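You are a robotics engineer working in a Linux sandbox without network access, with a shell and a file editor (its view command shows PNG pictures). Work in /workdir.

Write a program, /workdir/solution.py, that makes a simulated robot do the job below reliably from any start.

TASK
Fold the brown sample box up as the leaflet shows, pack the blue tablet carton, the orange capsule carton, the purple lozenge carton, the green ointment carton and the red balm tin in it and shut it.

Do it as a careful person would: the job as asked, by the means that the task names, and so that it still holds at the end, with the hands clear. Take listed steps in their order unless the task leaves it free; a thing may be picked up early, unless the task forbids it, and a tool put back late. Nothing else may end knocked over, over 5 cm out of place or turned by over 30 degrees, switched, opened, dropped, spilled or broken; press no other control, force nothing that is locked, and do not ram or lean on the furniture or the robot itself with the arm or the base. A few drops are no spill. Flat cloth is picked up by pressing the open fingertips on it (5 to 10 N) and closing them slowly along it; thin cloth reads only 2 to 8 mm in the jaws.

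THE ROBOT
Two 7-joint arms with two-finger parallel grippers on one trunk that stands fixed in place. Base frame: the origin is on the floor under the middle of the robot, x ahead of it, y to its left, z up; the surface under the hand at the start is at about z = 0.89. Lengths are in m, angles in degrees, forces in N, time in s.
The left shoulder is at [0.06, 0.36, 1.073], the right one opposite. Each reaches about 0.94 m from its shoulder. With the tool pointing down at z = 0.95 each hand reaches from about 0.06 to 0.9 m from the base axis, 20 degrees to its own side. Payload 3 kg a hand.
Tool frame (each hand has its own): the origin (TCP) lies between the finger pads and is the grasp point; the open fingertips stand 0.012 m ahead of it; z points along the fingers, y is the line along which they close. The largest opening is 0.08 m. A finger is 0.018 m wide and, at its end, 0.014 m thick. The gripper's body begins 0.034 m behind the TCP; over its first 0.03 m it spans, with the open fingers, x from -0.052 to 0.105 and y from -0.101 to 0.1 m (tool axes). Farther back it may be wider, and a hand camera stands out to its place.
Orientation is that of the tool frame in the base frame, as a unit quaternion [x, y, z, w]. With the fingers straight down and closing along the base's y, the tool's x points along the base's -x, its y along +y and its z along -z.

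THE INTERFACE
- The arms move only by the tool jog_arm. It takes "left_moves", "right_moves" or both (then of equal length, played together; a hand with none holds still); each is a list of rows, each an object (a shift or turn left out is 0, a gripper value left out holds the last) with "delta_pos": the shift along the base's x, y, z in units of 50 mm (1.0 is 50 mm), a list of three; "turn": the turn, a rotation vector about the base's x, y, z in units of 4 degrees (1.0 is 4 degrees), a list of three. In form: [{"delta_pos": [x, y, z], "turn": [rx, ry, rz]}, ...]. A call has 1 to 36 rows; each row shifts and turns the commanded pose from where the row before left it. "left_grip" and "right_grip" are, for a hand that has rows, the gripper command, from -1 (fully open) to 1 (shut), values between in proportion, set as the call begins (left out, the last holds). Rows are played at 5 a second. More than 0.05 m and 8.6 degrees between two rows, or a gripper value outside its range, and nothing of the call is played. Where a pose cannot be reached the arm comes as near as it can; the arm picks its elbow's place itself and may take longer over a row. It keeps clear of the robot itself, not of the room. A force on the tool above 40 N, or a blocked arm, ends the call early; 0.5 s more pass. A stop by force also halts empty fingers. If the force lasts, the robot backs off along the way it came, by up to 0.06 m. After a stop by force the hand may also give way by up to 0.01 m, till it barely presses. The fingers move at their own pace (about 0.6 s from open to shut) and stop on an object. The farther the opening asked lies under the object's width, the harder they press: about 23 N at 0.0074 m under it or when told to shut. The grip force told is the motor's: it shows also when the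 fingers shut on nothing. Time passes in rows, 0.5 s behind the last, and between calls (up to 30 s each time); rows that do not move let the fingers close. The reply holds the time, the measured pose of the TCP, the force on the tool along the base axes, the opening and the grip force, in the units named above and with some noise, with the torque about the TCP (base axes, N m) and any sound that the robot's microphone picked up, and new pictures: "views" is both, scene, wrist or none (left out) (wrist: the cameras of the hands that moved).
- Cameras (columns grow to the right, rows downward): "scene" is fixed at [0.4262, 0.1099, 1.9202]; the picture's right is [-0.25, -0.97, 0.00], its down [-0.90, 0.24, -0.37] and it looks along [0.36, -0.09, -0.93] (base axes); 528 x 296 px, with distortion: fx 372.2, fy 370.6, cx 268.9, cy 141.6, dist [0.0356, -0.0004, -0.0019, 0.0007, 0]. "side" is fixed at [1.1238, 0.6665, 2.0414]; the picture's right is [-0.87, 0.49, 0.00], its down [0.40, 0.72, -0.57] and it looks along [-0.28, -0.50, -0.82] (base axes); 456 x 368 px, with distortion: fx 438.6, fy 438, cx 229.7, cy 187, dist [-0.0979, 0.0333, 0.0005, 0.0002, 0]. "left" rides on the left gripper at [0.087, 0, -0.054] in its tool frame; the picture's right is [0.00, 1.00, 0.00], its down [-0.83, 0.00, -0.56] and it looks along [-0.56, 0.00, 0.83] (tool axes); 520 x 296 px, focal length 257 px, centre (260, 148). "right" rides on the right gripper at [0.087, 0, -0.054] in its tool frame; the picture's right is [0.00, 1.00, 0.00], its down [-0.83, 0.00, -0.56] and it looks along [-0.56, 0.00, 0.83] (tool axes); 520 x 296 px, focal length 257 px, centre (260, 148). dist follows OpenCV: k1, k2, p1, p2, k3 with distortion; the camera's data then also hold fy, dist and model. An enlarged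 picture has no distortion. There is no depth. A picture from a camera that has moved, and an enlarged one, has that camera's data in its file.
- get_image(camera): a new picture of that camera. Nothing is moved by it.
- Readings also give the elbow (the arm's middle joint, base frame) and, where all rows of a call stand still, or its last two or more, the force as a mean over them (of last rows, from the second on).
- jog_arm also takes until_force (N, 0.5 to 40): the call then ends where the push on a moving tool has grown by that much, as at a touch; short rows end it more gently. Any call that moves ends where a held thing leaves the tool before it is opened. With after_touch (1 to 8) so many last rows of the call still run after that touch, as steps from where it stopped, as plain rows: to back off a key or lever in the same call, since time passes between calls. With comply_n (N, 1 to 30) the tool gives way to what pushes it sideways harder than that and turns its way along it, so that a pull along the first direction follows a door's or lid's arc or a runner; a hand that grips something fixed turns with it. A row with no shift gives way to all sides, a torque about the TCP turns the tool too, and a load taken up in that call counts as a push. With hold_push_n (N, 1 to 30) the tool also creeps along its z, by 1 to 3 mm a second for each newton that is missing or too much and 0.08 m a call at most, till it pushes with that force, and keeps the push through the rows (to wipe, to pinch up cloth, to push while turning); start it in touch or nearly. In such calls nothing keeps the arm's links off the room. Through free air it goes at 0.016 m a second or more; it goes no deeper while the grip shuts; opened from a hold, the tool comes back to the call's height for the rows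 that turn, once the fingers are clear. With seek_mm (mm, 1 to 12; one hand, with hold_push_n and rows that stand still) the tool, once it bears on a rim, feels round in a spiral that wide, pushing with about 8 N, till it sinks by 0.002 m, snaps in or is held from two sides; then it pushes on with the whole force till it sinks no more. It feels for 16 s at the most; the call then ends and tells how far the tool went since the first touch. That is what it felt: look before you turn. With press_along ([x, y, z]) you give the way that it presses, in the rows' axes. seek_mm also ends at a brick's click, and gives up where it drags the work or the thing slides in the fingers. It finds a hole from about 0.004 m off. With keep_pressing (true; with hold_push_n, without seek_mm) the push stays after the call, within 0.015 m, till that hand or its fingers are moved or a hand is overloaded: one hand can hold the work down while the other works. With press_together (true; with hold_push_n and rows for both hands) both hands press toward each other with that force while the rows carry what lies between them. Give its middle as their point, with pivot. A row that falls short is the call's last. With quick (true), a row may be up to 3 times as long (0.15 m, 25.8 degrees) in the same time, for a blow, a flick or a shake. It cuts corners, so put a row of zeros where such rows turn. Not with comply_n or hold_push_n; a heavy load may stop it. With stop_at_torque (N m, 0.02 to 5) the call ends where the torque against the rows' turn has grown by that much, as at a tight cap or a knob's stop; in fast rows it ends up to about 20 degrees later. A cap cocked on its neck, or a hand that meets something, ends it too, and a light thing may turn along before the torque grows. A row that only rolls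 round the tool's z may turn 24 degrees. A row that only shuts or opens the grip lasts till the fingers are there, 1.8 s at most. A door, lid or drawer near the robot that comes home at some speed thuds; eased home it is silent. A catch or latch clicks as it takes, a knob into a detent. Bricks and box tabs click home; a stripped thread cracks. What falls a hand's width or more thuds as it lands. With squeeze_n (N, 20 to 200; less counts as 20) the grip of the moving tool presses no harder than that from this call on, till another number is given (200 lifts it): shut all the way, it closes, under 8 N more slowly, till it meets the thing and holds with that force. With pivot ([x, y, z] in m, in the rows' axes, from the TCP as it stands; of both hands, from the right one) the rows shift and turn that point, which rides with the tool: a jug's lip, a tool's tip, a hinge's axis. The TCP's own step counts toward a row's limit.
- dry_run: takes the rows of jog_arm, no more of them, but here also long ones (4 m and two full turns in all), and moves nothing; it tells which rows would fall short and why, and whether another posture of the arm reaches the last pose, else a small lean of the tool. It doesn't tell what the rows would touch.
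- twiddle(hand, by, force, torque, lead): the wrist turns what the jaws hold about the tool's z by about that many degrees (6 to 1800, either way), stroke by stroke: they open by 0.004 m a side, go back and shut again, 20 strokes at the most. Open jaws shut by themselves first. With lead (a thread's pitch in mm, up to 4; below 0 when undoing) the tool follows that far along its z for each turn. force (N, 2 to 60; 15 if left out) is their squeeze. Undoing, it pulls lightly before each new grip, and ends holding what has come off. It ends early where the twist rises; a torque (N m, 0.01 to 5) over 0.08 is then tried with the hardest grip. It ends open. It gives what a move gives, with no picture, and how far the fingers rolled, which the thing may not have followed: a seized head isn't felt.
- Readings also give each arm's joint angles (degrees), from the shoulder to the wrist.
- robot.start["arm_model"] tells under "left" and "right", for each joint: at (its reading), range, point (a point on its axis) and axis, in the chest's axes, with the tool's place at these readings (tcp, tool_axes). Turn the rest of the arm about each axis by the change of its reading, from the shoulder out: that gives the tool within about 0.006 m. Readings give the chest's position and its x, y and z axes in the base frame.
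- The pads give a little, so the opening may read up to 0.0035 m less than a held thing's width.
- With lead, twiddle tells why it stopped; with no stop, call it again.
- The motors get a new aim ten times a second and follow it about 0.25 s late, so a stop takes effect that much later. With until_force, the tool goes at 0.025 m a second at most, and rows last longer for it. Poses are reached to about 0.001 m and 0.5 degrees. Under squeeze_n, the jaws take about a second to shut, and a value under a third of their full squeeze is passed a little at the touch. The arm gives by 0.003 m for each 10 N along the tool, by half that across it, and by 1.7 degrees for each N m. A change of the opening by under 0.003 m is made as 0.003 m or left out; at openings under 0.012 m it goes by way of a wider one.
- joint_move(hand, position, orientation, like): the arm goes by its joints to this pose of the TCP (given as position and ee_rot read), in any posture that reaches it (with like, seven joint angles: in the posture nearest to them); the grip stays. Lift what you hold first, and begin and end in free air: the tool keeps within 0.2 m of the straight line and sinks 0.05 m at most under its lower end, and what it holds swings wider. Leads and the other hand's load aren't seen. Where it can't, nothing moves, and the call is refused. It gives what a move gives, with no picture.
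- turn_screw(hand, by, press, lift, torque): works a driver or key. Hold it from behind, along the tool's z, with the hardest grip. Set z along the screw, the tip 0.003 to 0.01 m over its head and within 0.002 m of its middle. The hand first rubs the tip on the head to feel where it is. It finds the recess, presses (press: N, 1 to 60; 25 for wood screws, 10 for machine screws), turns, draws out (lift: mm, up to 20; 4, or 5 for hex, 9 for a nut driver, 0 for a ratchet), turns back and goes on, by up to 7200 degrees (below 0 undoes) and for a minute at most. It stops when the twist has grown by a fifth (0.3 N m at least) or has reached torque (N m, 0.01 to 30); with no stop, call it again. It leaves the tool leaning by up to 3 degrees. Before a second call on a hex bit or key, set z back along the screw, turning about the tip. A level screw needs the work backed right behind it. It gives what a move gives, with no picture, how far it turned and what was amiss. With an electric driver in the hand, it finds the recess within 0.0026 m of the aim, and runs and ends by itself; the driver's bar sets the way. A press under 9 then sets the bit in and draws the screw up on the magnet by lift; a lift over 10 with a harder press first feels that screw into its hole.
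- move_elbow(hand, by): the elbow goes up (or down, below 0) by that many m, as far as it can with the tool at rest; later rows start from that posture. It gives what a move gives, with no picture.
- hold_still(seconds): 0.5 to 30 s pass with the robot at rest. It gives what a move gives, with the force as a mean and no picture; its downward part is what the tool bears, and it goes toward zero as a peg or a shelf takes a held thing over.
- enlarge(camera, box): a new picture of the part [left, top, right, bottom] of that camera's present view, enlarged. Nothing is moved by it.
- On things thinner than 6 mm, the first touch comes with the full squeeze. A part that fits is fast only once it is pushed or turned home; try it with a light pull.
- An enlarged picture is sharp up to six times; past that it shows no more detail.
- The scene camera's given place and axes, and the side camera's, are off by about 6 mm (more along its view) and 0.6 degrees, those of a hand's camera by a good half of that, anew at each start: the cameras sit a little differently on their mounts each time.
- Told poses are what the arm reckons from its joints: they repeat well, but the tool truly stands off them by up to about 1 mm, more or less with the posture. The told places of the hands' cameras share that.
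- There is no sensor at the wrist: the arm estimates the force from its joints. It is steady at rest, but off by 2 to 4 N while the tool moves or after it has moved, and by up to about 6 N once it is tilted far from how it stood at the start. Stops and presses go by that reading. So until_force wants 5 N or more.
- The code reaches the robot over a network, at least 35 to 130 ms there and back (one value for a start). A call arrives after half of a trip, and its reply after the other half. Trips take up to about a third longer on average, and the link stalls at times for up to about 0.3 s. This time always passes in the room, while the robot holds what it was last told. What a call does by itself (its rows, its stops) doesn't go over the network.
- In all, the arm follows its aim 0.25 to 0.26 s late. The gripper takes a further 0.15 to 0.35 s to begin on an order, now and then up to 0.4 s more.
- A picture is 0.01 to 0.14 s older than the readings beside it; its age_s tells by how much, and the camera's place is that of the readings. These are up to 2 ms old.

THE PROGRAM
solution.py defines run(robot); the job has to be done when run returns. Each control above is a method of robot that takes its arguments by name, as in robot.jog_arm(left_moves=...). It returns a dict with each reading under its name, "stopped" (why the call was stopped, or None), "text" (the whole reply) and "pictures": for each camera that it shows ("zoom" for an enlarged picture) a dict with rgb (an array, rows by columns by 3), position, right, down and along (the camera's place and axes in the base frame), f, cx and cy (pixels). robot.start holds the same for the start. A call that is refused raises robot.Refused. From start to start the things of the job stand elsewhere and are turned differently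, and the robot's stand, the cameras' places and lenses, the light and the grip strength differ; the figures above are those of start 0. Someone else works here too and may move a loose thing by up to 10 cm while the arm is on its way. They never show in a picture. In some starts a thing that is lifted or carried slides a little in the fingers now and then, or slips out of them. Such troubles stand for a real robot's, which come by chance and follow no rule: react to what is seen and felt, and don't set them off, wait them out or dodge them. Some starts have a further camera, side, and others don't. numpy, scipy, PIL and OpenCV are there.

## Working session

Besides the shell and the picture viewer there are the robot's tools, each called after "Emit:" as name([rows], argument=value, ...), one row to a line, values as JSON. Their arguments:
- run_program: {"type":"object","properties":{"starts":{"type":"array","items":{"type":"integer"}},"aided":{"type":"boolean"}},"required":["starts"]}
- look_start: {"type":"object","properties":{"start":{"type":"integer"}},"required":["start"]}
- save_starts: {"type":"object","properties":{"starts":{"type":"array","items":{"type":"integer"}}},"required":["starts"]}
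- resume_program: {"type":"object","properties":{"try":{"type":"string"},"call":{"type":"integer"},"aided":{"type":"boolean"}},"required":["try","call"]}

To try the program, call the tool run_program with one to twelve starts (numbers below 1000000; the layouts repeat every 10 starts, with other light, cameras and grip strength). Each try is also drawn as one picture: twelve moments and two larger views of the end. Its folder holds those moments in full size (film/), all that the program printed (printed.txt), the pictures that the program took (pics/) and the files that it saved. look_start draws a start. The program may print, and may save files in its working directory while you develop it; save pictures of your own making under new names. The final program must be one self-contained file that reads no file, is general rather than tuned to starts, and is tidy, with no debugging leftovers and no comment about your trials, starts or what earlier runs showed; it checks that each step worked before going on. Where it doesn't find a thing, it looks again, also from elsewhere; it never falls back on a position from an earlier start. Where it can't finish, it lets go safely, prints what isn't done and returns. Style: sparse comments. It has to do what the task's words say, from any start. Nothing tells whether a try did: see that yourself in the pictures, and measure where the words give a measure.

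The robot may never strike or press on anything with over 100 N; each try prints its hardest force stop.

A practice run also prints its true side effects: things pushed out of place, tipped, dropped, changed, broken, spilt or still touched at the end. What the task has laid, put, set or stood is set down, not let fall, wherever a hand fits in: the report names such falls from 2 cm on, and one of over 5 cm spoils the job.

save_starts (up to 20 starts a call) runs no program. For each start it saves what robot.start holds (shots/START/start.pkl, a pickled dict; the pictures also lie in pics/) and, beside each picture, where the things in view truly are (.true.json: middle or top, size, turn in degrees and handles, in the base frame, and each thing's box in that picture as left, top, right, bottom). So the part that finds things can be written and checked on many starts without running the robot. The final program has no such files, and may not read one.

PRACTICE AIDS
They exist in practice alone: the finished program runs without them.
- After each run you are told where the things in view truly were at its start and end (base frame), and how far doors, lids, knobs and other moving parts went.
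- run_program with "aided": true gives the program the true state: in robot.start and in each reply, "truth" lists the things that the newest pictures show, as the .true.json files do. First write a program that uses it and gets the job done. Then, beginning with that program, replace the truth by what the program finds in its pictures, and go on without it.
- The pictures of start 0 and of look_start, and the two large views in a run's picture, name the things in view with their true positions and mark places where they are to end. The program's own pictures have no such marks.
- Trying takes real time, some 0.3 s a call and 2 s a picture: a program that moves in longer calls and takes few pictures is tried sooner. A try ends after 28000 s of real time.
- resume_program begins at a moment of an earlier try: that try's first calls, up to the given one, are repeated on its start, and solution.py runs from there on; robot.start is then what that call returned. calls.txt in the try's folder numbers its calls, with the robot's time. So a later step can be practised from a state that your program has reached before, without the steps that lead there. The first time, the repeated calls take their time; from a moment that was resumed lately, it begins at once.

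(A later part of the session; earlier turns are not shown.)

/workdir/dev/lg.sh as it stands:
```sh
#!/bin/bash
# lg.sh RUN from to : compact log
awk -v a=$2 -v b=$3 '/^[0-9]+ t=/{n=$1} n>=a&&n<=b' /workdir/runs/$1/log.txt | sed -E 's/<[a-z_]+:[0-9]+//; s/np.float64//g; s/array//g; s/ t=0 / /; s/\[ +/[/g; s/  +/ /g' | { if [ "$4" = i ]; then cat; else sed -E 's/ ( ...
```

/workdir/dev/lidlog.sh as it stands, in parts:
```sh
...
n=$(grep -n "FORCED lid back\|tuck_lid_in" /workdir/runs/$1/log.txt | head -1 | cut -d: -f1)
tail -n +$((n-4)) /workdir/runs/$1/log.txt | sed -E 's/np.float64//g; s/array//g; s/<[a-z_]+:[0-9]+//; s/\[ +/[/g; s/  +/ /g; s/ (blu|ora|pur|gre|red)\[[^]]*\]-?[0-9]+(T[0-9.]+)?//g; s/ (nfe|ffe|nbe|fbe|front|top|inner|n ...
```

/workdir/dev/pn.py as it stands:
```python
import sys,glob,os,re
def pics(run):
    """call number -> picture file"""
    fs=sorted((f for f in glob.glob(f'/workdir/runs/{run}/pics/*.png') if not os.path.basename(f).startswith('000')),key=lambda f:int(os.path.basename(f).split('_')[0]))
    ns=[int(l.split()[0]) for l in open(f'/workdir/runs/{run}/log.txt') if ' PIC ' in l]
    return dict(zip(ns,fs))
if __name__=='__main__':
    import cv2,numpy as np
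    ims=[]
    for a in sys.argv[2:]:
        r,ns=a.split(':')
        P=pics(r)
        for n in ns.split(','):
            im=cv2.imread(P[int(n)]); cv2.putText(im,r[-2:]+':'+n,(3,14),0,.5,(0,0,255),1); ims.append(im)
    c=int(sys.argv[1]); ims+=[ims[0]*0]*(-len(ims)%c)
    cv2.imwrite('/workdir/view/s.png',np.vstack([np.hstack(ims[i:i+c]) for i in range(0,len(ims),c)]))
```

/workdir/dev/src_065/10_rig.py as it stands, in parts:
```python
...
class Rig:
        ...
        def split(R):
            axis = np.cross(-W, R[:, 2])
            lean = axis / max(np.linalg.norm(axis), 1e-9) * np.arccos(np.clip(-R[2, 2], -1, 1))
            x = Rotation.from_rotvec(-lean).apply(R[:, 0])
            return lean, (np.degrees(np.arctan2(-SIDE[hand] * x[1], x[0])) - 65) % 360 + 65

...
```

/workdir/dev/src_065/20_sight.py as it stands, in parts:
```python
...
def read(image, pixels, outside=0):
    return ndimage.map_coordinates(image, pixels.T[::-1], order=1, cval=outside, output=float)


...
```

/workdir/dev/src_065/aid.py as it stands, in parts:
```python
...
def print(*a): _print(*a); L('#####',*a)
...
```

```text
truly, at the start (base frame, m): brown sample box middle [0.671, -0.022, 0.891], turned 12.0 degrees; blue tablet carton middle [0.62, -0.293, 0.903], turned -108.0 degrees; brown sample box inside top [0.67, -0.02, 0.893], turned 12.0 degrees; orange capsule carton middle [0.691, -0.316, 0.903], turned -108.0 degrees; purple lozenge carton middle [0.917, 0.295, 0.903], turned -171.0 degrees; green ointment carton middle [0.93, 0.211, 0.904], turned -171.0 degrees; red balm tin middle [0.763, -0.339, 0.903], turned -108.0 degrees; brown sample box left front ear middle [0.573, -0.144, 0.891], turned to -0.0 degrees (shut 90.0, open 0.0); steel sample tray middle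 [0.691, -0.316, 0.896], turned -108.0 degrees; brown sample box inner wall middle [0.701, -0.17, 0.891], turned to -0.0 degrees (shut 90.0, open 0.0); brown sample box wall top middle [0.696, -0.144, 0.891], turned to -0.0 degrees (shut 90.0, open 0.0); brown sample box left side middle [0.553, -0.046, 0.891], turned to 0.0 degrees (shut 90.0, open 0.0); brown sample box front wall middle [0.69, -0.118, 0.891], turned to -0.0 degrees (shut 90.0, open 0.0); brown sample box lid middle [0.633, 0.164, 0.891], turned to -0.0 degrees (shut 90.0, open 0.0); brown sample box left lid wing middle [0.524, 0.145, 0.891], turned to 0.0 degrees (shut 90.0, open 0.0); brown sample box lid flap middle [0.615, 0.251, 0.891], turned to 0.0 degrees (shut 90.0, open 0.0)
truly, at the end (base frame, m): brown sample box middle [0.622, 0.039, 0.891], turned 0.0 degrees; blue tablet carton middle [0.556, 0.069, 0.902], turned -90.0 degrees; brown sample box inside top [0.622, 0.041, 0.893], turned 0.0 degrees; orange capsule carton middle [0.603, 0.069, 0.902], turned -92.0 degrees; purple lozenge carton middle [0.666, 0.084, 0.902], turned 179.0 degrees; green ointment carton middle [0.592, 0.004, 0.903], turned 180.0 degrees; red balm tin middle [0.667, 0.033, 0.902], turned -109.0 degrees; brown sample box wall top middle [0.621, -0.032, 0.939], turned to 86.3 degrees (shut 90.0, open 0.0); brown sample box front wall middle [0.621, -0.035, 0.915], turned to 89.4 degrees (shut 90.0, open 0.0); brown sample box lid flap middle [0.621, -0.024, 0.921], turned to 87.3 degrees (shut 90.0, open 0.0); brown sample box inner wall middle [0.621, -0.028, 0.916], turned to 92.8 degrees (shut 90.0, open 0.0); brown sample box left front ear middle [0.554, -0.031, 0.915], turned to 89.6 degrees (shut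 90.0, open 0.0); brown sample box right front ear middle [0.689, -0.032, 0.915], turned to 89.6 degrees (shut 90.0, open 0.0); brown sample box lid middle [0.622, 0.046, 0.939], turned to 92.2 degrees (shut 90.0, open 0.0); steel sample tray middle [0.691, -0.316, 0.896], turned -108.0 degrees; brown sample box left lid wing middle [0.529, 0.044, 0.921], turned to 89.3 degrees (shut 90.0, open 0.0)
truly, parts that move: brown sample box left front ear turns from 90 (shut) to 0 (open) degrees: -0 at the start, -7.4 to 143.6 on the way, 89.6 at the end; brown sample box inner wall turns from 90 (shut) to 0 (open) degrees: -0 at the start, -0 to 107.9 on the way, 92.8 at the end; brown sample box wall top turns from 90 (shut) to 0 (open) degrees: -0 at the start, -0.3 to 98.3 on the way, 86.3 at the end; brown sample box left side turns from 90 (shut) to 0 (open) degrees: 0 at the start, 0 to 139.7 on the way, 89.5 at the end; brown sample box front wall turns from 90 (shut) to 0 (open) degrees: -0 at the start, -0.2 to 90.7 on the way, 89.4 at the end; brown sample box lid turns from 90 (shut) to 0 (open) degrees: -0 at the start, -0.2 to 92.2 on the way, 92.2 at the end; brown sample box left lid wing turns from 90 (shut) to 0 (open) degrees: 0 at the start, 0 to 151.7 on the way, 89.3 at the end; brown sample box lid flap turns from 90 (shut) to 0 (open) degrees: 0 at the start, 0 to 121.3 on the way, 87.3 at the end
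Trying again: forced
Trying again: FORCED abort of the lid
The box is folded, packed and shut.

start 116: the program ran to its end; ended at 1452 s after 659 calls; force stops 0; side effects: none; picture: runs/066_start116/film.png
truly, at the start (base frame, m): brown sample box middle [0.678, 0.004, 0.891], turned 18.0 degrees; blue tablet carton middle [0.608, -0.305, 0.903], turned -108.0 degrees; brown sample box inside top [0.678, 0.006, 0.893], turned 18.0 degrees; orange capsule carton middle [0.679, -0.329, 0.903], turned -108.0 degrees; purple lozenge carton middle [0.937, 0.244, 0.903], turned 171.0 degrees; green ointment carton middle [0.924, 0.16, 0.904], turned 171.0 degrees; red balm tin middle [0.75, -0.353, 0.903], turned -108.0 degrees; brown sample box left lid wing middle [0.515, 0.155, 0.891], turned to 0.0 degrees (shut 90.0, open 0.0); brown sample box left back ear middle [0.535, 0.061, 0.891], turned to 0.0 degrees (shut 90.0, open 0.0); brown sample box lid middle [0.621, 0.186, 0.891], turned to -0.0 degrees (shut 90.0, open 0.0); brown sample box back wall middle [0.649, 0.098, 0.891], turned to -0.0 degrees (shut 90.0, open 0.0); brown sample box lid flap middle [0.595, 0.27, 0.891], turned to 0.0 degrees (shut 90.0, open 0.0); brown sample box left side middle [0.564, -0.032, 0.891], turned to 0.0 degrees (shut 90.0, open 0.0); steel sample tray middle [0.679, -0.329, 0.896], turned -108.0 degrees; brown sample box right lid wing middle [0.725, 0.222, 0.891], turned to 0.0 degrees (shut 90.0, open 0.0); brown sample box left front ear middle [0.594, -0.127, 0.891], turned to -0.0 degrees (shut 90.0, open 0.0)
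truly, at the end (base frame, m): brown sample box middle [0.619, 0.038, 0.891], turned -1.0 degrees; blue tablet carton middle [0.556, 0.069, 0.902], turned -91.0 degrees; brown sample box inside top [0.619, 0.04, 0.893], turned -1.0 degrees; orange capsule carton middle [0.6, 0.07, 0.902], turned -90.0 degrees; purple lozenge carton middle [0.665, 0.086, 0.902], turned 179.0 degrees; green ointment carton middle [0.591, 0.001, 0.903], turned -179.0 degrees; red balm tin middle [0.665, 0.031, 0.902], turned -109.0 degrees; brown sample box wall top middle [0.619, -0.033, 0.939], turned to 87.5 degrees (shut 90.0, open 0.0); brown sample box front wall middle [0.619, -0.036, 0.915], turned to 89.4 degrees (shut 90.0, open 0.0); brown sample box lid flap middle [0.619, -0.025, 0.92], turned to 87.2 degrees (shut 90.0, open 0.0); brown sample box inner wall middle [0.619, -0.029, 0.916], turned to 91.6 degrees (shut 90.0, open 0.0); brown sample box right front ear middle [0.686, -0.033, 0.915], turned to 89.6 degrees (shut 90.0, open 0.0); brown sample box left front ear middle [0.551, -0.032, 0.915], turned to 89.6 degrees (shut 90.0, open 0.0); brown sample box lid middle [0.619, 0.045, 0.939], turned to 92.3 degrees (shut 90.0, open 0.0); steel sample tray middle [0.679, -0.329, 0.896], turned -108.0 degrees; brown sample box right lid wing middle [0.711, 0.041, 0.921], turned to 89.8 degrees (shut 90.0, open 0.0)
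truly, parts that move: brown sample box left lid wing turns from 90 (shut) to 0 (open) degrees: 0 at the start, 0 to 151.2 on the way, 89.2 at the end; brown sample box left back ear turns from 90 (shut) to 0 (open) degrees: 0 at the start, -8.3 to 143.7 on the way, 89.4 at the end; brown sample box lid turns from 90 (shut) to 0 (open) degrees: -0 at the start, -0.2 to 92.3 on the way, 92.3 at the end; brown sample box back wall turns from 90 (shut) to 0 (open) degrees: -0 at the start, -0.5 to 90.5 on the way, 87.3 at the end; brown sample box lid flap turns from 90 (shut) to 0 (open) degrees: 0 at the start, 0 to 115.1 on the way, 87.2 at the end; brown sample box left side turns from 90 (shut) to 0 (open) degrees: 0 at the start, 0 to 140 on the way, 89.1 at the end; brown sample box right lid wing turns from 90 (shut) to 0 (open) degrees: 0 at the start, 0 to 151.9 on the way, 89.8 at the end; brown sample box left front ear turns from 90 (shut) to 0 (open) degrees: -0 at the start, -8 to 143.9 on the way, 89.6 at the end
Trying again: forced
Trying again: forced
Trying again: FORCED abort of the lid
The box is folded, packed and shut.

start 117: the program ran to its end; ended at 1444 s after 649 calls; force stops 0; side effects: none; picture: runs/066_start117/film.png
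truly, at the start (base frame, m): brown sample box middle [0.67, -0.039, 0.891], turned -13.0 degrees; blue tablet carton middle [0.643, -0.346, 0.903], turned -79.0 degrees; brown sample box inside top [0.671, -0.038, 0.893], turned -13.0 degrees; orange capsule carton middle [0.716, -0.332, 0.903], turned -79.0 degrees; purple lozenge carton middle [0.979, 0.236, 0.903], turned 159.0 degrees; green ointment carton middle [0.948, 0.157, 0.904], turned 159.0 degrees; red balm tin middle [0.79, -0.318, 0.903], turned -79.0 degrees; steel sample tray middle [0.716, -0.332, 0.896], turned -79.0 degrees; brown sample box left lid wing middle [0.608, 0.174, 0.891], turned to 0.0 degrees (shut 90.0, open 0.0); brown sample box lid middle [0.714, 0.146, 0.891], turned to -0.0 degrees (shut 90.0, open 0.0); brown sample box left back ear middle [0.576, 0.083, 0.891], turned to 0.0 degrees (shut 90.0, open 0.0); brown sample box inner wall middle [0.636, -0.186, 0.891], turned to -0.0 degrees (shut 90.0, open 0.0); brown sample box back wall middle [0.693, 0.056, 0.891], turned to -0.0 degrees (shut 90.0, open 0.0); brown sample box wall top middle [0.642, -0.161, 0.891], turned to -0.0 degrees (shut 90.0, open 0.0); brown sample box lid flap middle [0.735, 0.231, 0.891], turned to 0.0 degrees (shut 90.0, open 0.0); brown sample box left side middle [0.554, -0.012, 0.891], turned to 0.0 degrees (shut 90.0, open 0.0)
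truly, at the end (base frame, m): brown sample box middle [0.621, 0.038, 0.891], turned 0.0 degrees; blue tablet carton middle [0.558, 0.067, 0.902], turned -90.0 degrees; brown sample box inside top [0.621, 0.04, 0.893], turned 0.0 degrees; orange capsule carton middle [0.602, 0.068, 0.902], turned 89.0 degrees; purple lozenge carton middle [0.663, 0.085, 0.902], turned -180.0 degrees; green ointment carton middle [0.592, 0.002, 0.903], turned -180.0 degrees; red balm tin middle [0.666, 0.029, 0.902], turned -78.0 degrees; brown sample box wall top middle [0.621, -0.033, 0.939], turned to 87.4 degrees (shut 90.0, open 0.0); brown sample box front wall middle [0.621, -0.037, 0.915], turned to 89.4 degrees (shut 90.0, open 0.0); brown sample box lid flap middle [0.621, -0.025, 0.92], turned to 87.0 degrees (shut 90.0, open 0.0); brown sample box inner wall middle [0.621, -0.029, 0.916], turned to 91.8 degrees (shut 90.0, open 0.0); brown sample box left front ear middle [0.554, -0.033, 0.915], turned to 89.6 degrees (shut 90.0, open 0.0); brown sample box right front ear middle [0.689, -0.033, 0.915], turned to 89.6 degrees (shut 90.0, open 0.0); brown sample box lid middle [0.621, 0.045, 0.939], turned to 92.6 degrees (shut 90.0, open 0.0); brown sample box left lid wing middle [0.529, 0.042, 0.921], turned to 91.4 degrees (shut 90.0, open 0.0); brown sample box right lid wing middle [0.712, 0.042, 0.921], turned to 91.2 degrees (shut 90.0, open 0.0)
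truly, parts that move: brown sample box left lid wing turns from 90 (shut) to 0 (open) degrees: 0 at the start, 0 to 154.3 on the way, 91.4 at the end; brown sample box lid turns from 90 (shut) to 0 (open) degrees: -0 at the start, -0.2 to 92.7 on the way, 92.6 at the end; brown sample box left back ear turns from 90 (shut) to 0 (open) degrees: 0 at the start, -10.6 to 143 on the way, 89.4 at the end; brown sample box inner wall turns from 90 (shut) to 0 (open) degrees: -0 at the start, -0 to 108.6 on the way, 91.8 at the end; brown sample box back wall turns from 90 (shut) to 0 (open) degrees: -0 at the start, -1 to 90.5 on the way, 87.3 at the end; brown sample box wall top turns from 90 (shut) to 0 (open) degrees: -0 at the start, -0.3 to 97.5 on the way, 87.4 at the end; brown sample box lid flap turns from 90 (shut) to 0 (open) degrees: 0 at the start, 0 to 117.3 on the way, 87 at the end; brown sample box left side turns from 90 (shut) to 0 (open) degrees: 0 at the start, 0 to 141.1 on the way, 89.5 at the end
Trying again: forced
Trying again: forced
Trying again: FORCED abort of the lid
The box is folded, packed and shut.

start 118: the program ran to its end; ended at 1757 s after 770 calls; force stops 0; side effects: none; picture: runs/066_start118/film.png
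truly, at the start (base frame, m): brown sample box middle [0.654, -0.016, 0.891], turned 1.0 degrees; blue tablet carton middle [0.626, -0.308, 0.903], turned -94.0 degrees; brown sample box inside top [0.654, -0.014, 0.893], turned 1.0 degrees; orange capsule carton middle [0.701, -0.312, 0.903], turned -94.0 degrees; purple lozenge carton middle [0.971, 0.203, 0.903], turned 171.0 degrees; green ointment carton middle [0.957, 0.119, 0.904], turned 171.0 degrees; red balm tin middle [0.776, -0.317, 0.903], turned -94.0 degrees; brown sample box left lid wing middle [0.539, 0.175, 0.891], turned to 0.0 degrees (shut 90.0, open 0.0); brown sample box left back ear middle [0.531, 0.078, 0.891], turned to 0.0 degrees (shut 90.0, open 0.0); brown sample box lid middle [0.649, 0.174, 0.891], turned to -0.0 degrees (shut 90.0, open 0.0); brown sample box lid flap middle [0.647, 0.262, 0.891], turned to 0.0 degrees (shut 90.0, open 0.0); brown sample box back wall middle [0.651, 0.082, 0.891], turned to -0.0 degrees (shut 90.0, open 0.0); steel sample tray middle [0.701, -0.312, 0.896], turned -94.0 degrees; brown sample box left side middle [0.534, -0.019, 0.891], turned to 0.0 degrees (shut 90.0, open 0.0); brown sample box right lid wing middle [0.759, 0.18, 0.891], turned to 0.0 degrees (shut 90.0, open 0.0); brown sample box left front ear middle [0.536, -0.119, 0.891], turned to -0.0 degrees (shut 90.0, open 0.0)
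truly, at the end (base frame, m): brown sample box middle [0.622, 0.039, 0.891], turned 0.0 degrees; blue tablet carton middle [0.556, 0.069, 0.902], turned -90.0 degrees; brown sample box inside top [0.622, 0.04, 0.893], turned 0.0 degrees; orange capsule carton middle [0.602, 0.07, 0.902], turned -91.0 degrees; purple lozenge carton middle [0.661, 0.085, 0.902], turned 180.0 degrees; green ointment carton middle [0.592, 0.002, 0.903], turned -180.0 degrees; red balm tin middle [0.667, 0.03, 0.902], turned 83.0 degrees; brown sample box wall top middle [0.622, -0.032, 0.939], turned to 85.3 degrees (shut 90.0, open 0.0); brown sample box front wall middle [0.622, -0.036, 0.915], turned to 89.4 degrees (shut 90.0, open 0.0); brown sample box lid flap middle [0.622, -0.024, 0.919], turned to 87.6 degrees (shut 90.0, open 0.0); brown sample box inner wall middle [0.622, -0.029, 0.916], turned to 93.8 degrees (shut 90.0, open 0.0); brown sample box left front ear middle [0.554, -0.032, 0.915], turned to 89.6 degrees (shut 90.0, open 0.0); brown sample box right front ear middle [0.689, -0.032, 0.915], turned to 89.6 degrees (shut 90.0, open 0.0); brown sample box lid middle [0.622, 0.045, 0.939], turned to 92.0 degrees (shut 90.0, open 0.0); steel sample tray middle [0.701, -0.312, 0.896], turned -94.0 degrees; brown sample box left lid wing middle [0.53, 0.042, 0.921], turned to 91.2 degrees (shut 90.0, open 0.0)
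truly, parts that move: brown sample box left lid wing turns from 90 (shut) to 0 (open) degrees: 0 at the start, 0 to 155 on the way, 91.2 at the end; brown sample box left back ear turns from 90 (shut) to 0 (open) degrees: 0 at the start, -2.4 to 143.2 on the way, 89.4 at the end; brown sample box lid turns from 90 (shut) to 0 (open) degrees: -0 at the start, -0.2 to 92 on the way, 92 at the end; brown sample box lid flap turns from 90 (shut) to 0 (open) degrees: 0 at the start, 0 to 121.1 on the way, 87.6 at the end; brown sample box back wall turns from 90 (shut) to 0 (open) degrees: -0 at the start, -1.1 to 90.5 on the way, 87.9 at the end; brown sample box left side turns from 90 (shut) to 0 (open) degrees: 0 at the start, 0 to 136.2 on the way, 89.1 at the end; brown sample box right lid wing turns from 90 (shut) to 0 (open) degrees: 0 at the start, 0 to 154.2 on the way, 91.8 at the end; brown sample box left front ear turns from 90 (shut) to 0 (open) degrees: -0 at the start, -2.3 to 144.3 on the way, 89.6 at the end
Trying again: forced
Trying again: forced
Trying again: the green ointment carton is not between the fingers
Trying again: forced
Trying again: forced
The box is folded, packed and shut.

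start 119: the program ran to its end; ended at 1571 s after 696 calls; force stops 1, the hardest at 40 N; side effects: none; picture: runs/066_start119/film.png
truly, at the start (base frame, m): brown sample box middle [0.676, 0.005, 0.891], turned 7.0 degrees; blue tablet carton middle [0.674, -0.301, 0.903], turned -89.0 degrees; brown sample box inside top [0.676, 0.007, 0.893], turned 7.0 degrees; orange capsule carton middle [0.749, -0.3, 0.903], turned -89.0 degrees; purple lozenge carton middle [0.95, 0.219, 0.903], turned -179.0 degrees; green ointment carton middle [0.951, 0.134, 0.904], turned -179.0 degrees; red balm tin middle [0.824, -0.299, 0.903], turned -89.0 degrees; brown sample box left lid wing middle [0.544, 0.184, 0.891], turned to 0.0 degrees (shut 90.0, open 0.0); brown sample box lid middle [0.654, 0.194, 0.891], turned to -0.0 degrees (shut 90.0, open 0.0); brown sample box lid flap middle [0.643, 0.282, 0.891], turned to 0.0 degrees (shut 90.0, open 0.0); brown sample box left back ear middle [0.546, 0.087, 0.891], turned to 0.0 degrees (shut 90.0, open 0.0); brown sample box back wall middle [0.665, 0.102, 0.891], turned to -0.0 degrees (shut 90.0, open 0.0); brown sample box right lid wing middle [0.762, 0.21, 0.891], turned to 0.0 degrees (shut 90.0, open 0.0); brown sample box left side middle [0.557, -0.009, 0.891], turned to 0.0 degrees (shut 90.0, open 0.0); brown sample box left front ear middle [0.569, -0.108, 0.891], turned to -0.0 degrees (shut 90.0, open 0.0); steel sample tray middle [0.749, -0.3, 0.896], turned -89.0 degrees
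truly, at the end (base frame, m): brown sample box middle [0.621, 0.036, 0.891], turned 0.0 degrees; brown sample box inside top [0.621, 0.037, 0.893], turned 0.0 degrees; orange capsule carton middle [0.601, 0.065, 0.902], turned 88.0 degrees; purple lozenge carton middle [0.665, 0.083, 0.902], turned -179.0 degrees; green ointment carton middle [0.593, -0.002, 0.903], turned -178.0 degrees; red balm tin middle [0.667, 0.029, 0.902], turned -88.0 degrees; brown sample box wall top middle [0.622, -0.036, 0.939], turned to 86.9 degrees (shut 90.0, open 0.0); brown sample box front wall middle [0.622, -0.039, 0.915], turned to 89.4 degrees (shut 90.0, open 0.0); brown sample box lid flap middle [0.622, -0.027, 0.919], turned to 86.7 degrees (shut 90.0, open 0.0); brown sample box inner wall middle [0.622, -0.032, 0.916], turned to 92.2 degrees (shut 90.0, open 0.0); brown sample box right front ear middle [0.689, -0.035, 0.915], turned to 89.6 degrees (shut 90.0, open 0.0); brown sample box left front ear middle [0.554, -0.036, 0.915], turned to 89.6 degrees (shut 90.0, open 0.0); brown sample box lid middle [0.621, 0.043, 0.938], turned to 92.8 degrees (shut 90.0, open 0.0); steel sample tray middle [0.749, -0.3, 0.896], turned -89.0 degrees; brown sample box right lid wing middle [0.713, 0.04, 0.92], turned to 89.7 degrees (shut 90.0, open 0.0); brown sample box left lid wing middle [0.53, 0.039, 0.92], turned to 91.0 degrees (shut 90.0, open 0.0)
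truly, parts that move: brown sample box left lid wing turns from 90 (shut) to 0 (open) degrees: 0 at the start, 0 to 155 on the way, 91 at the end; brown sample box lid turns from 90 (shut) to 0 (open) degrees: -0 at the start, -0.2 to 92.8 on the way, 92.8 at the end; brown sample box lid flap turns from 90 (shut) to 0 (open) degrees: 0 at the start, 0 to 117.5 on the way, 86.7 at the end; brown sample box left back ear turns from 90 (shut) to 0 (open) degrees: 0 at the start, -6.8 to 142.6 on the way, 89.4 at the end; brown sample box back wall turns from 90 (shut) to 0 (open) degrees: -0 at the start, -1.6 to 90.6 on the way, 87.3 at the end; brown sample box right lid wing turns from 90 (shut) to 0 (open) degrees: 0 at the start, 0 to 152.5 on the way, 89.7 at the end; brown sample box left side turns from 90 (shut) to 0 (open) degrees: 0 at the start, 0 to 139.2 on the way, 89.2 at the end; brown sample box left front ear turns from 90 (shut) to 0 (open) degrees: -0 at the start, -6.7 to 144.4 on the way, 89.6 at the end
Trying again: the edge of the far wing is not where it was seen
Trying again: forced
Trying again: forced
Trying again: FORCED lid with flap outside
The box is folded, packed and shut.
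```

```bash
cd /workdir; python3 - <<'EOF'
import sys,re,subprocess; sys.path.insert(0,'dev')
args=[]
for run in ('066_start110','066_start119','065_start101','065_start103'):
    L=open(f'runs/{run}/log.txt').read().split('\n')
    k=[i for i,l in enumerate(L) if 'SIGHT' in l][-1]
    n=[l.split()[0] for l in L[:k] if 'look' in l and 'PIC right' in l][-1]
    args.append(f'{run}:{n}')
print(args); subprocess.run(['python3','dev/pn.py','2']+args)
EOF
grep -n '#####\|POSED\|LAID' runs/066_start111/log.txt | sed -E 's/np.float64//g; s/array//g; s/\[ +/[/g; s/  +/ /g' | cut -c1-200
```

```text
['066_start110:545', '066_start119:616', '065_start101:510', '065_start103:495']
69:##### Trying again: stopped in row 1 (left hand): the held thing left the tool; the commanded pose is now the measured one
86: POSED purple 0.00 [326.5 182.4 91.9] x [0.02 -0.95 0.3 ] z [-0.5 -0.27 -0.82] TRUE (([292.5, 204.5, 13. ]), -179, 0)
529:##### FORCED drop blue tablet carton [-36. -62. 0.]
531:##### Trying again: forced
548: POSED blue 0.67 [-49.4 3.3 11.3] x [0.06 -1. -0.04] z [-0. 0.04 -1. ] TRUE (([-49.3, 4.6, 12. ]), 94, 180)
549: LAID blue [0.569 0.044] -87 level 3.0 pitch -0 [72. 42. 19.] upset True
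567: POSED blue 0.72 [162.7 -155.4 9.7] x [-1. -0.01 -0. ] z [0. 0. -1.] TRUE (([-49.3, 4.6, 12. ]), 94, 180)
568: LAID blue [0.781 -0.116] -179 level 0.2 pitch -0 [72. 42. 19.] upset True
589: POSED blue 0.67 [-41.2 15.5 11.6] x [-0.01 -1. -0.06] z [0. 0.06 -1. ] TRUE (([-41.3, 17.7, 12. ]), -90, 180)
590: LAID blue [0.577 0.056] -91 level 3.0 pitch -0 [72. 42. 19.] upset True
612: POSED blue 0.68 [-62.3 29.5 11. ] x [-0. 1. -0.02] z [0. -0.02 -1. ] TRUE (([-62.5, 29.8, 12. ]), -90, 180)
613: LAID blue [0.556 0.07 ] -90 level 3.0 pitch 0 [72. 42. 19.] upset True
631:##### FORCED drop orange capsule carton [8. -108. 0.]
633:##### Trying again: forced
650: POSED orange 0.45 [5.1 -114.2 10.4] x [-0. -1. -0.01] z [-0.03 -0.01 1. ] TRUE (([5.2, -113.7, 9. ]), -90, 0)
651: LAID orange [0.624 -0.073] -90 level 0.9 pitch -0 [72. 42. 19.] upset False
736:##### FORCED drop green ointment carton [74. -28. 0.]
738:##### Trying again: forced
756: POSED green 0.16 [64.9 -23.9 40.6] x [-0.8 0.08 -0.59] z [-0.6 -0.09 0.8 ] TRUE (([67.5, -25.9, 39. ]), 174, 36)
757: LAID green [0.683 0.017] 0 level 3.0 pitch 37 [95. 27. 20.] upset True
765:##### Trying again: stopped in row 1 (left hand): the held thing left the tool; the commanded pose is now the measured one
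783: POSED green 0.15 [65.7 -23.2 41.1] x [-0.79 -0.01 -0.61] z [-0.61 -0.06 0.79] TRUE (([69.4, -23.8, 40. ]), -180, 37)
784: LAID green [0.684 0.018] 3 level 3.0 pitch 37 [95. 27. 20.] upset True
804: POSED green 0.32 [69.9 399.4 12.8] x [-1. -0.01 -0.04] z [-0.04 -0.06 1. ] TRUE (([71.8, 399.2, 10. ]), 180, 0)
805: LAID green [0.688 0.44 ] 1 level 2.8 pitch 0 [95. 27. 20.] upset False
813:##### Trying again: the green ointment carton is not between the fingers
831: POSED green 0.30 [72.5 388.2 10.8] x [1. -0.01 -0. ] z [0. -0.06 1. ] TRUE (([72.8, 399.1, 10. ]), 180, 0)
832: LAID green [0.691 0.429] 0 level 0.8 pitch -0 [95. 27. 20.] upset False
844:##### Trying again: stopped in row 5 (left hand): the held thing left the tool; the commanded pose is now the measured one
861: POSED green 0.37 [89.5 384.2 12.3] x [-1. -0.01 -0.02] z [-0.02 -0.1 0.99] TRUE (([91. , 383.6, 10. ]), -179, 0)
862: LAID green [0.707 0.426] 1 level 2.3 pitch 0 [95. 27. 20.] upset False
870:##### Trying again: the green ointment carton is not between the fingers
888: POSED green 0.30 [90. 373.6 11.2] x [1. 0.02 -0. ] z [0. -0.06 1. ] TRUE (([91.3, 384.1, 10. ]), -179, 0)
889: LAID green [0.708 0.414] 1 level 1.2 pitch -0 [95. 27. 20.] upset False
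965: POSED blue 0.67 [-62.4 30.2 11.2] x [-0.01 1. 0.02] z [0.04 0.02 -1. ] TRUE (([-63.4, 29.6, 12. ]), -90, 180)
966: LAID blue [0.559 0.068] -89 level 3.0 pitch -0 [72. 42. 19.] upset True
1042:##### The box is folded, packed and shut.
```

View /workdir/view/s.png

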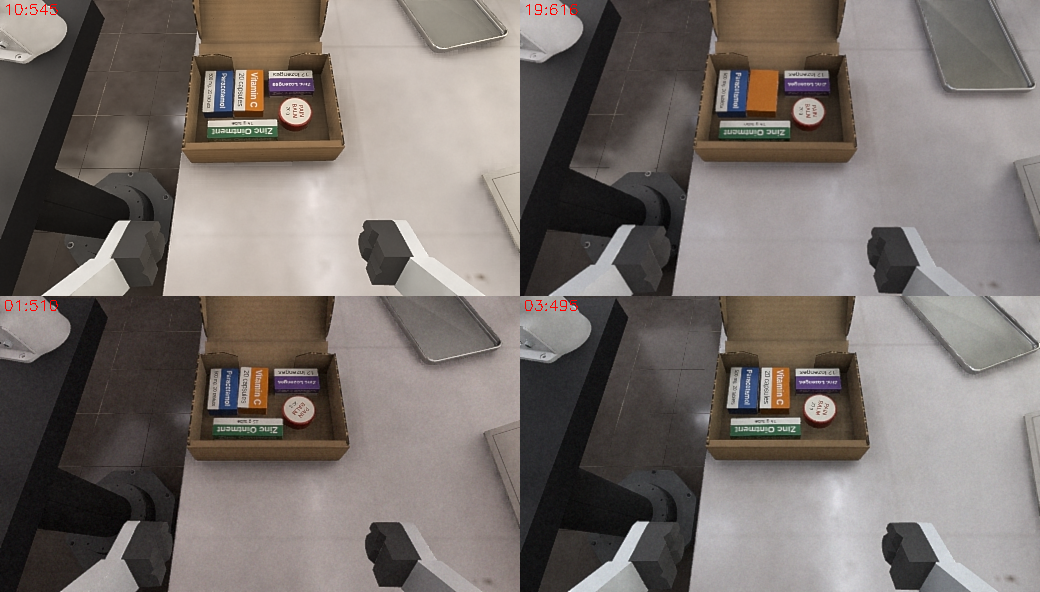

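```bash
cd /workdir; sed -n '804,813p;831,844p;861,870p;888,900p' runs/066_start111/log.txt | sed -E 's/<[a-z_]+:[0-9]+//; s/np.float64//g; s/array//g; s/\[ +/[/g; s/  +/ /g' | cut -c1-220; sed -n 58,95p runs/066_start111/log.txt | sed -E 's/<[a-z_]+:[0-9]+//; s/np.float64//g; s/array//g; s/\[ +/[/g; s/  +/ /g' | cut -c1-200
```

```text
 POSED green 0.32 [69.9 399.4 12.8] x [-1. -0.01 -0.04] z [-0.04 -0.06 1. ] TRUE (([71.8, 399.2, 10. ]), 180, 0)
 LAID green [0.688 0.44 ] 1 level 2.8 pitch 0 [95. 27. 20.] upset False
650 t=1469 hover:1348 | L [71.6 399.5 113.7] F[-2 1 1] o43.0 g0
651 t=1470 hover:1348 | L [71.4 399.3 82.8] F[-1 0 1] o43.0 g0
652 t=0 hover:1349 PIC left nfe=90 ffe=90 front=89 top=86 inner=93 lid=8 flap=56 nw=92 fw=90 BOX [1.4 0.2] -0 blu[-63 29 12]-90T180 ora[-18 30 12]-90 pur[48 47 12]-180 gre[72 399 10]180 red[238 -360 13]-88
 SIGHT green True (([0.693, 0.43 ]), 0, (2.7677039549922355)) ('true at', ([-2.8, 10. ]), 0) [0.84, 0.81, 0.98, 0.91, 0.82, 0.82, 0.99, 0.93]
653 t=1472 step_over:1368 | L [74.4 389.9 82.4] F[-2 -1 1] o43.0 g0
654 t=1473 take:1374 | L [74.5 388.7 36.7] F[-2 1 0] o43.0 g0
655 t=1474 take:1375 | L [74.4 389.2 19.6] F[-1 -1 2] o43.0 g0
##### Trying again: the green ointment carton is not between the fingers
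 POSED green 0.30 [72.5 388.2 10.8] x [1. -0.01 -0. ] z [0. -0.06 1. ] TRUE (([72.8, 399.1, 10. ]), 180, 0)
 LAID green [0.691 0.429] 0 level 0.8 pitch -0 [95. 27. 20.] upset False
670 t=1523 hover:1348 | L [71.6 388.6 111.4] F[-2 0 1] o43.0 g0
671 t=1524 hover:1348 | L [71.6 388.7 79.2] F[-2 -1 0] o43.0 g0
672 t=0 hover:1349 PIC left nfe=90 ffe=90 front=89 top=86 inner=93 lid=8 flap=56 nw=92 fw=90 BOX [1.5 0.2] -0 blu[-63 29 12]-90T180 ora[-18 30 12]-90 pur[49 47 12]-180 gre[73 399 10]180 red[238 -360 13]-88
 SIGHT green True (([0.691, 0.441]), 0, (0.8144394954274681)) ('true at', ([-0.5, -0.6]), 0) [0.61, 0.85, 0.8, 0.99, 0.6, 0.87, 0.76, 1.0]
673 t=1526 step_over:1368 | L [73.3 399.5 80.4] F[-2 0 1] o43.0 g0
674 t=1528 take:1374 | L [73.1 400.3 34. ] F[-3 0 0] o43.0 g0
675 t=1529 take:1375 | L [73.4 400.1 8.7] F[-2 0 0] o43.0 g0
676 t=1531 take:1376 | L [73.4 400.1 8.7] F[-2 0 0] o25.9 g21
677 t=1532 take:1380 | L [73. 400.5 33.8] F[-3 0 1] o25.9 g21
678 t=1534 carry:1400 | L [110.1 363.1 67.5] F[-1 0 0] o0.0 g16
 ! stopped in row 5 (left hand): the held thing left the tool; the commanded pose is now the measured one
##### Trying again: stopped in row 5 (left hand): the held thing left the tool; the commanded pose is now the measured one
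 POSED green 0.37 [89.5 384.2 12.3] x [-1. -0.01 -0.02] z [-0.02 -0.1 0.99] TRUE (([91. , 383.6, 10. ]), -179, 0)
 LAID green [0.707 0.426] 1 level 2.3 pitch 0 [95. 27. 20.] upset False
692 t=1581 hover:1348 | L [90.7 383.4 114.5] F[-2 -1 2] o43.0 g0
693 t=1582 hover:1348 | L [91.4 384. 82.3] F[-2 1 0] o43.0 g0
694 t=0 hover:1349 PIC left nfe=90 ffe=90 front=89 top=86 inner=93 lid=8 flap=56 fw=90 BOX [1.1 -0.2] -0 blu[-63 29 12]-90T180 ora[-18 30 12]-90 pur[48 47 12]-180 gre[91 384 10]-179 red[237 -361 13]-88
 SIGHT green True (([0.711, 0.416]), 1, (2.349163792855558)) ('true at', ([-2.1, 9.5]), 0) [0.7, 0.79, 0.87, 0.88, 0.71, 0.79, 0.89, 0.88]
695 t=1584 step_over:1368 | L [93.6 374.2 82.3] F[-2 0 2] o43.0 g0
696 t=1586 take:1374 | L [93.2 373.6 37.4] F[-3 0 1] o43.0 g0
697 t=1587 take:1375 | L [93.3 373.8 19.9] F[-2 0 0] o43.0 g0
##### Trying again: the green ointment carton is not between the fingers
 POSED green 0.30 [90. 373.6 11.2] x [1. 0.02 -0. ] z [0. -0.06 1. ] TRUE (([91.3, 384.1, 10. ]), -179, 0)
 LAID green [0.708 0.414] 1 level 1.2 pitch -0 [95. 27. 20.] upset False
712 t=1636 hover:1348 | L [90. 374.7 112. ] F[-3 0 0] o43.0 g0
713 t=1637 hover:1348 | L [90.4 374.4 80.3] F[-2 1 -1] o43.0 g0
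714 t=0 hover:1349 PIC left nfe=90 ffe=90 front=89 top=86 inner=93 lid=8 flap=56 fw=90 BOX [1.5 0.3] -0 blu[-62 29 12]-90T180 ora[-17 30 12]-90 pur[49 47 12]-180 gre[91 384 10]-179 red[238 -360 13]-88
 SIGHT green True (([0.71 , 0.426]), 1, (1.1658322877031928)) ('true at', ([-1.3, -1. ]), 0) [0.7, 0.89, 0.87, 1.04, 0.68, 0.9, 0.86, 1.02]
715 t=1639 step_over:1368 | L [91.9 385.2 80.2] F[-2 -1 -1] o43.0 g0
716 t=1640 take:1374 | L [92.9 385.7 35.9] F[-2 1 1] o43.0 g0
717 t=1642 take:1375 | L [93.3 385.4 10.3] F[-1 0 2] o43.0 g0
718 t=1644 take:1376 | L [93.2 385.4 10.4] F[-1 0 2] o25.9 g21
719 t=1645 take:1380 | L [92.8 385. 35.2] F[-3 0 0] o25.9 g21
720 t=1648 carry:1400 | L [175.4 299.7 67.3] F[-1 0 -1] o25.9 g21
721 t=1652 carry:1400 | L [174.4 70.6 67.8] F[-3 1 1] o25.9 g21
 SIGHT purple True (([0.912, 0.279]), 15, 2) ('true at', ([2.6, -1.6]), 0) [0.69, 0.97, 0.69, 0.97, 0.56, 0.84, 0.56, 0.84]
37 t=60 hover:1348 | L [258.4 205.2 80.4] F[-2 0 0] o54.0 g0
38 t=0 hover:1349 PIC left BOX [0.7 0.7] -0 blu[-37 -335 13]-88 ora[37 -349 13]-88 pur[302 205 13]-165 gre[305 120 14]-165 red[110 -363 13]-88
 SIGHT purple True (([0.912, 0.279]), 15, 2) ('true at', ([2.7, -1.5]), 0) [0.82, 1.1, 0.82, 1.1, 0.59, 0.85, 0.59, 0.85]
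39 t=62 step_over:1368 | L [259.5 204.4 80.1] F[-2 1 1] o54.0 g0
40 t=63 take:1374 | L [270.2 205.1 36.6] F[-3 0 1] o54.0 g0
41 t=64 take:1375 | L [276.5 206. 12.1] F[-2 -1 0] o54.0 g0
42 t=66 take:1376 | L [276.6 205.9 12.4] F[-2 -1 0] o37.4 g21
43 t=67 take:1380 | L [273. 205.6 37. ] F[-1 0 0] o31.0 g0
44 t=68 carry:1400 | L [272.9 205.6 36.9] F[-1 0 0] o0.0 g6
 ! stopped in row 1 (left hand): the held thing left the tool; the commanded pose is now the measured one
##### Trying again: stopped in row 1 (left hand): the held thing left the tool; the commanded pose is now the measured one
45 t=70 back_off:871 | L [254.1 205.6 120.1] F[-2 1 0] o0.0 g15
46 t=72 back_off:869 | R [-15.5 -263.7 225.2] F[0 0 0] o79.9 g0
47 t=79 park:213 | L [35.5 296.4 211.5] F[0 -2 2] o79.7 g0 | R [2.2 -188. 223.2] F[-2 2 -1] o79.9 g0 J [-29 7 20 111 48 76 26] [-4 20 7 95 59 74 70] jog_arm
48 t=81 park:213 | L [-1.2 312.1 223.4] F[0 -2 2] o79.7 g0 | R [2.1 -187.9 223.2] F[-2 2 -1] o79.9 g0 J [-31 3 17 116 55 85 58] [-4 20 7 95 59 74 70] jog_arm
49 t=83 park:223 | L [-2.1 312.5 223.5] F[1 -1 2] o79.7 g0 | R [1.9 -187.7 223.5] F[-2 2 -2] o79.9 g0 J [-9 3 -5 116 56 86 58] [-4 20 7 95 59 74 70] joint_move
50 t=0 look:779 PIC left BOX [0.7 0.7] -0 blu[-37 -335 13]-88 ora[37 -349 13]-88 pur[291 205 13]-166 gre[305 120 14]-165 red[110 -363 13]-88
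51 t=0 look:779 PIC right BOX [0.7 0.7] -0 blu[-37 -335 13]-88 ora[37 -349 13]-88 pur[291 205 13]-166 gre[305 120 14]-165 red[110 -363 13]-88
 settle 0.88
LOOK [0.6672 0.0099] 13.2 true at (([1.1, 0.9]), (-0.2)) 
52 t=91 inspect:847 | L [138.2 248. 162.2] F[-1 -1 0] o79.7 g0
53 t=94 inspect:847 | L [170.7 233.4 141. ] F[-2 -1 2] o79.7 g0
54 t=0 inspect:847 PIC left BOX [1.1 0.9] -0 blu[-38 -335 13]-88 ora[36 -349 13]-88 pur[292 205 13]-166 gre[305 119 14]-165 red[109 -364 13]-88
55 t=98 inspect:847 | L [170.9 233.8 140.4] F[-2 1 1] o79.7 g0
56 t=0 inspect:847 PIC left BOX [1.1 0.9] -0 blu[-38 -335 13]-88 ora[36 -349 13]-88 pur[292 205 13]-166 gre[305 119 14]-165 red[109 -364 13]-88
57 t=102 inspect:847 | L [170.3 233.5 139.5] F[-3 0 2] o79.7 g0
58 t=0 inspect:847 PIC left BOX [1.1 0.9] -0 blu[-38 -335 13]-88 ora[36 -349 13]-88 pur[292 205 13]-166 gre[305 119 14]-165 red[109 -364 13]-88
 POSED purple 0.00 [326.5 182.4 91.9] x [0.02 -0.95 0.3 ] z [-0.5 -0.27 -0.82] TRUE (([292.5, 204.5, 13. ]), -179, 0)
59 t=108 find:835 | L [158. 237.3 223.6] F[-1 0 0] o79.7 g0
60 t=0 find:835 PIC left BOX [1.1 0.9] -0 blu[-38 -335 13]-88 ora[36 -349 13]-88 pur[292 205 13]-166 gre[305 119 14]-165 red[109 -364 13]-88
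 SIGHT purple False False False []
61 t=110 find:835 | L [159.8 178.4 223.1] F[-2 0 0] o79.7 g0
62 t=0 find:835 PIC left BOX [1.1 0.9] -0 blu[-38 -335 13]-88 ora[36 -349 13]-88 pur[292 205 13]-166 gre[305 119 14]-165 red[109 -364 13]-88
 SIGHT purple False False False []
63 t=113 find:835 | L [54.4 470.8 222.7] F[-2 0 1] o79.7 g0
64 t=0 find:835 PIC left BOX [1.1 0.9] -0 blu[-38 -335 13]-88 ora[36 -349 13]-88 pur[292 205 13]-166 gre[305 119 14]-165 red[109 -364 13]-88
 SIGHT purple False False False [-0.0, 0.14, 0.13, 0.16, -0.04, 0.21, 0.12, 0.21]
```

```bash
cd /workdir; dev/lg.sh 066_start111 64 75 x 200; dev/lg.sh 066_start111 1 37 x 200 | grep 'CAL\|SIGHT\|PIC' | cut -c1-200; python3 dev/pn.py 3 066_start111:38,54,56,58,60,62,64,66,68
```

```text
64 find:835 PIC left BOX [1.1 0.9] -0
 SIGHT purple False False False [-0.0, 0.14, 0.13, 0.16, -0.04, 0.21, 0.12, 0.21]
65 t=116 find:835 | L [18.7 190.1 224.1] F[-2 0 1] o79.7 g0
66 find:835 PIC left BOX [1.1 0.9] -0
 SIGHT purple False False False []
67 t=119 find:835 | L [-7.3 -8.2 222.6] F[0 0 0] o79.7 g0
68 find:835 PIC left BOX [1.1 0.9] -0
 SIGHT purple False False False [0.17, 0.23, 0.46, 0.4]
69 t=123 find:835 | L [201.5 353.6 224.2] F[-1 0 2] o79.7 g0
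70 find:835 PIC left BOX [1.1 0.9] -0
 SIGHT purple True (([0.909, 0.262]), 14, 2) ('true at', ([-0. , 14.5]), 0) [0.56, 0.16, 0.55, 0.56, 0.07, -0.07, 0.11, -0.12]
71 t=129 hover:1348 | L [251.7 188.5 81.4] F[-2 0 -1] o53.5 g0
72 hover:1349 PIC left BOX [1.1 0.9] -0
 SIGHT purple True (([0.901, 0.277]), 15, 2) ('true at', ([3.3, -1.8]), -1) [0.82, 1.1, 0.82, 1.1, 0.68, 0.97, 0.68, 0.97]
73 t=131 hover:1348 | L [270.6 205.9 80.4] F[-3 0 1] o53.5 g0
74 hover:1349 PIC left BOX [1.1 0.9] -0
 SIGHT purple True (([0.902, 0.277]), 15, 2) ('true at', ([3.1, -1.8]), -1) [0.66, 0.93, 0.83, 1.08, 0.62, 0.89, 0.81, 1.09]
75 t=133 step_over:1368 | L [271.7 205.6 79. ] F[-2 0 0] o53.5 g0
2 calibrate:793 PIC left BOX [-12. 11.] 13
3 calibrate:793 PIC right BOX [-12. 11.] 13
5 calibrate:795 PIC left BOX [-0.5 1.9] 0
6 calibrate:795 PIC right BOX [-0.5 1.9] 0
CAL [(([1.017, 1.01 , 0.968]), ([-0.12, 1.34, 1.29, 0.27, 0.5 , -0.77])), (([1.08 , 1.004, 0.916]), ([0.5 , -1.13, 0.35, 0.37, -0.2 , 0.08]))]
 SIGHT blue False False False []
8 find:835 PIC right BOX [0.7 0.7] -0
 SIGHT blue True (([0.706, -0.326]), -88, 4) ('true at', ([-1.2, 1.5]), 0) [0.37, 0.89, 0.86, 0.89]
 SIGHT orange False False False [-0.2, -0.2, -0.2, -0.2, 0.15, 0.09, 0.2, 0.15, 0.18, 0.15, 0.23, 0.23]
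10 find:835 PIC right BOX [0.7 0.7] -0
 SIGHT orange False False False [0.06, 0.1, 0.18, 0.23]
12 find:835 PIC right BOX [0.7 0.7] -0
 SIGHT orange False False False [0.24, 0.28, 0.05, 0.2, 0.1, 0.13, 0.15, 0.2]
14 find:835 PIC right BOX [0.7 0.7] -0
 SIGHT orange False False False [0.15, 0.48, 0.45, 0.3, 0.2, 0.25, 0.42, 0.17]
16 find:835 PIC right BOX [0.7 0.7] -0
 SIGHT orange True (([0.78 , -0.323]), -88, 4) ('true at', ([-0.6, 1.9]), 0) [-0.08, 0.08, -0.05, 0.05, 0.0, 0.15, 0.26, 0.3, 0.13, 0.27, 0.3, 0.3, 0.34, 0.77, 0.34, 0.9]
 SIGHT red True (([0.855, -0.32 ]), -90, 4) ('true at', ([-1.1, 2.3]), 2) [0.91, 0.74]
 SIGHT purple False False False []
18 find:835 PIC left BOX [0.7 0.7] -0
 SIGHT purple False False False []
20 find:835 PIC left BOX [0.7 0.7] -0
 SIGHT purple False False False [0.13, 0.04, 0.12, 0.07]
22 find:835 PIC left BOX [0.7 0.7] -0
 SIGHT purple False False False []
24 find:835 PIC left BOX [0.7 0.7] -0
 SIGHT purple True (([0.889, 0.267]), 18, 4) ('true at', ([27.9, 2. ]), -3) [0.25, 0.31, 0.52, 0.54]
 SIGHT green False False False []
26 find:835 PIC left BOX [0.7 0.7] -0
 SIGHT green False False False []
28 find:835 PIC left BOX [0.7 0.7] -0
 SIGHT green False False False []
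30 find:835 PIC left BOX [0.7 0.7] -0
 SIGHT green False False False []
32 find:835 PIC left BOX [0.7 0.7] -0
 SIGHT green False False False []
34 find:835 PIC left BOX [0.7 0.7] -0
 SIGHT green True (([0.935, 0.201]), 14, 4) ('true at', ([0.6, -5.4]), 1) [0.28, 0.4, 0.47, 0.4, 0.3, 0.54, 0.63, 0.57]
36 hover:1349 PIC left BOX [0.7 0.7] -0
 SIGHT purple True (([0.912, 0.279]), 15, 2) ('true at', ([2.6, -1.6]), 0) [0.69, 0.97, 0.69, 0.97, 0.56, 0.84, 0.56, 0.84]
```

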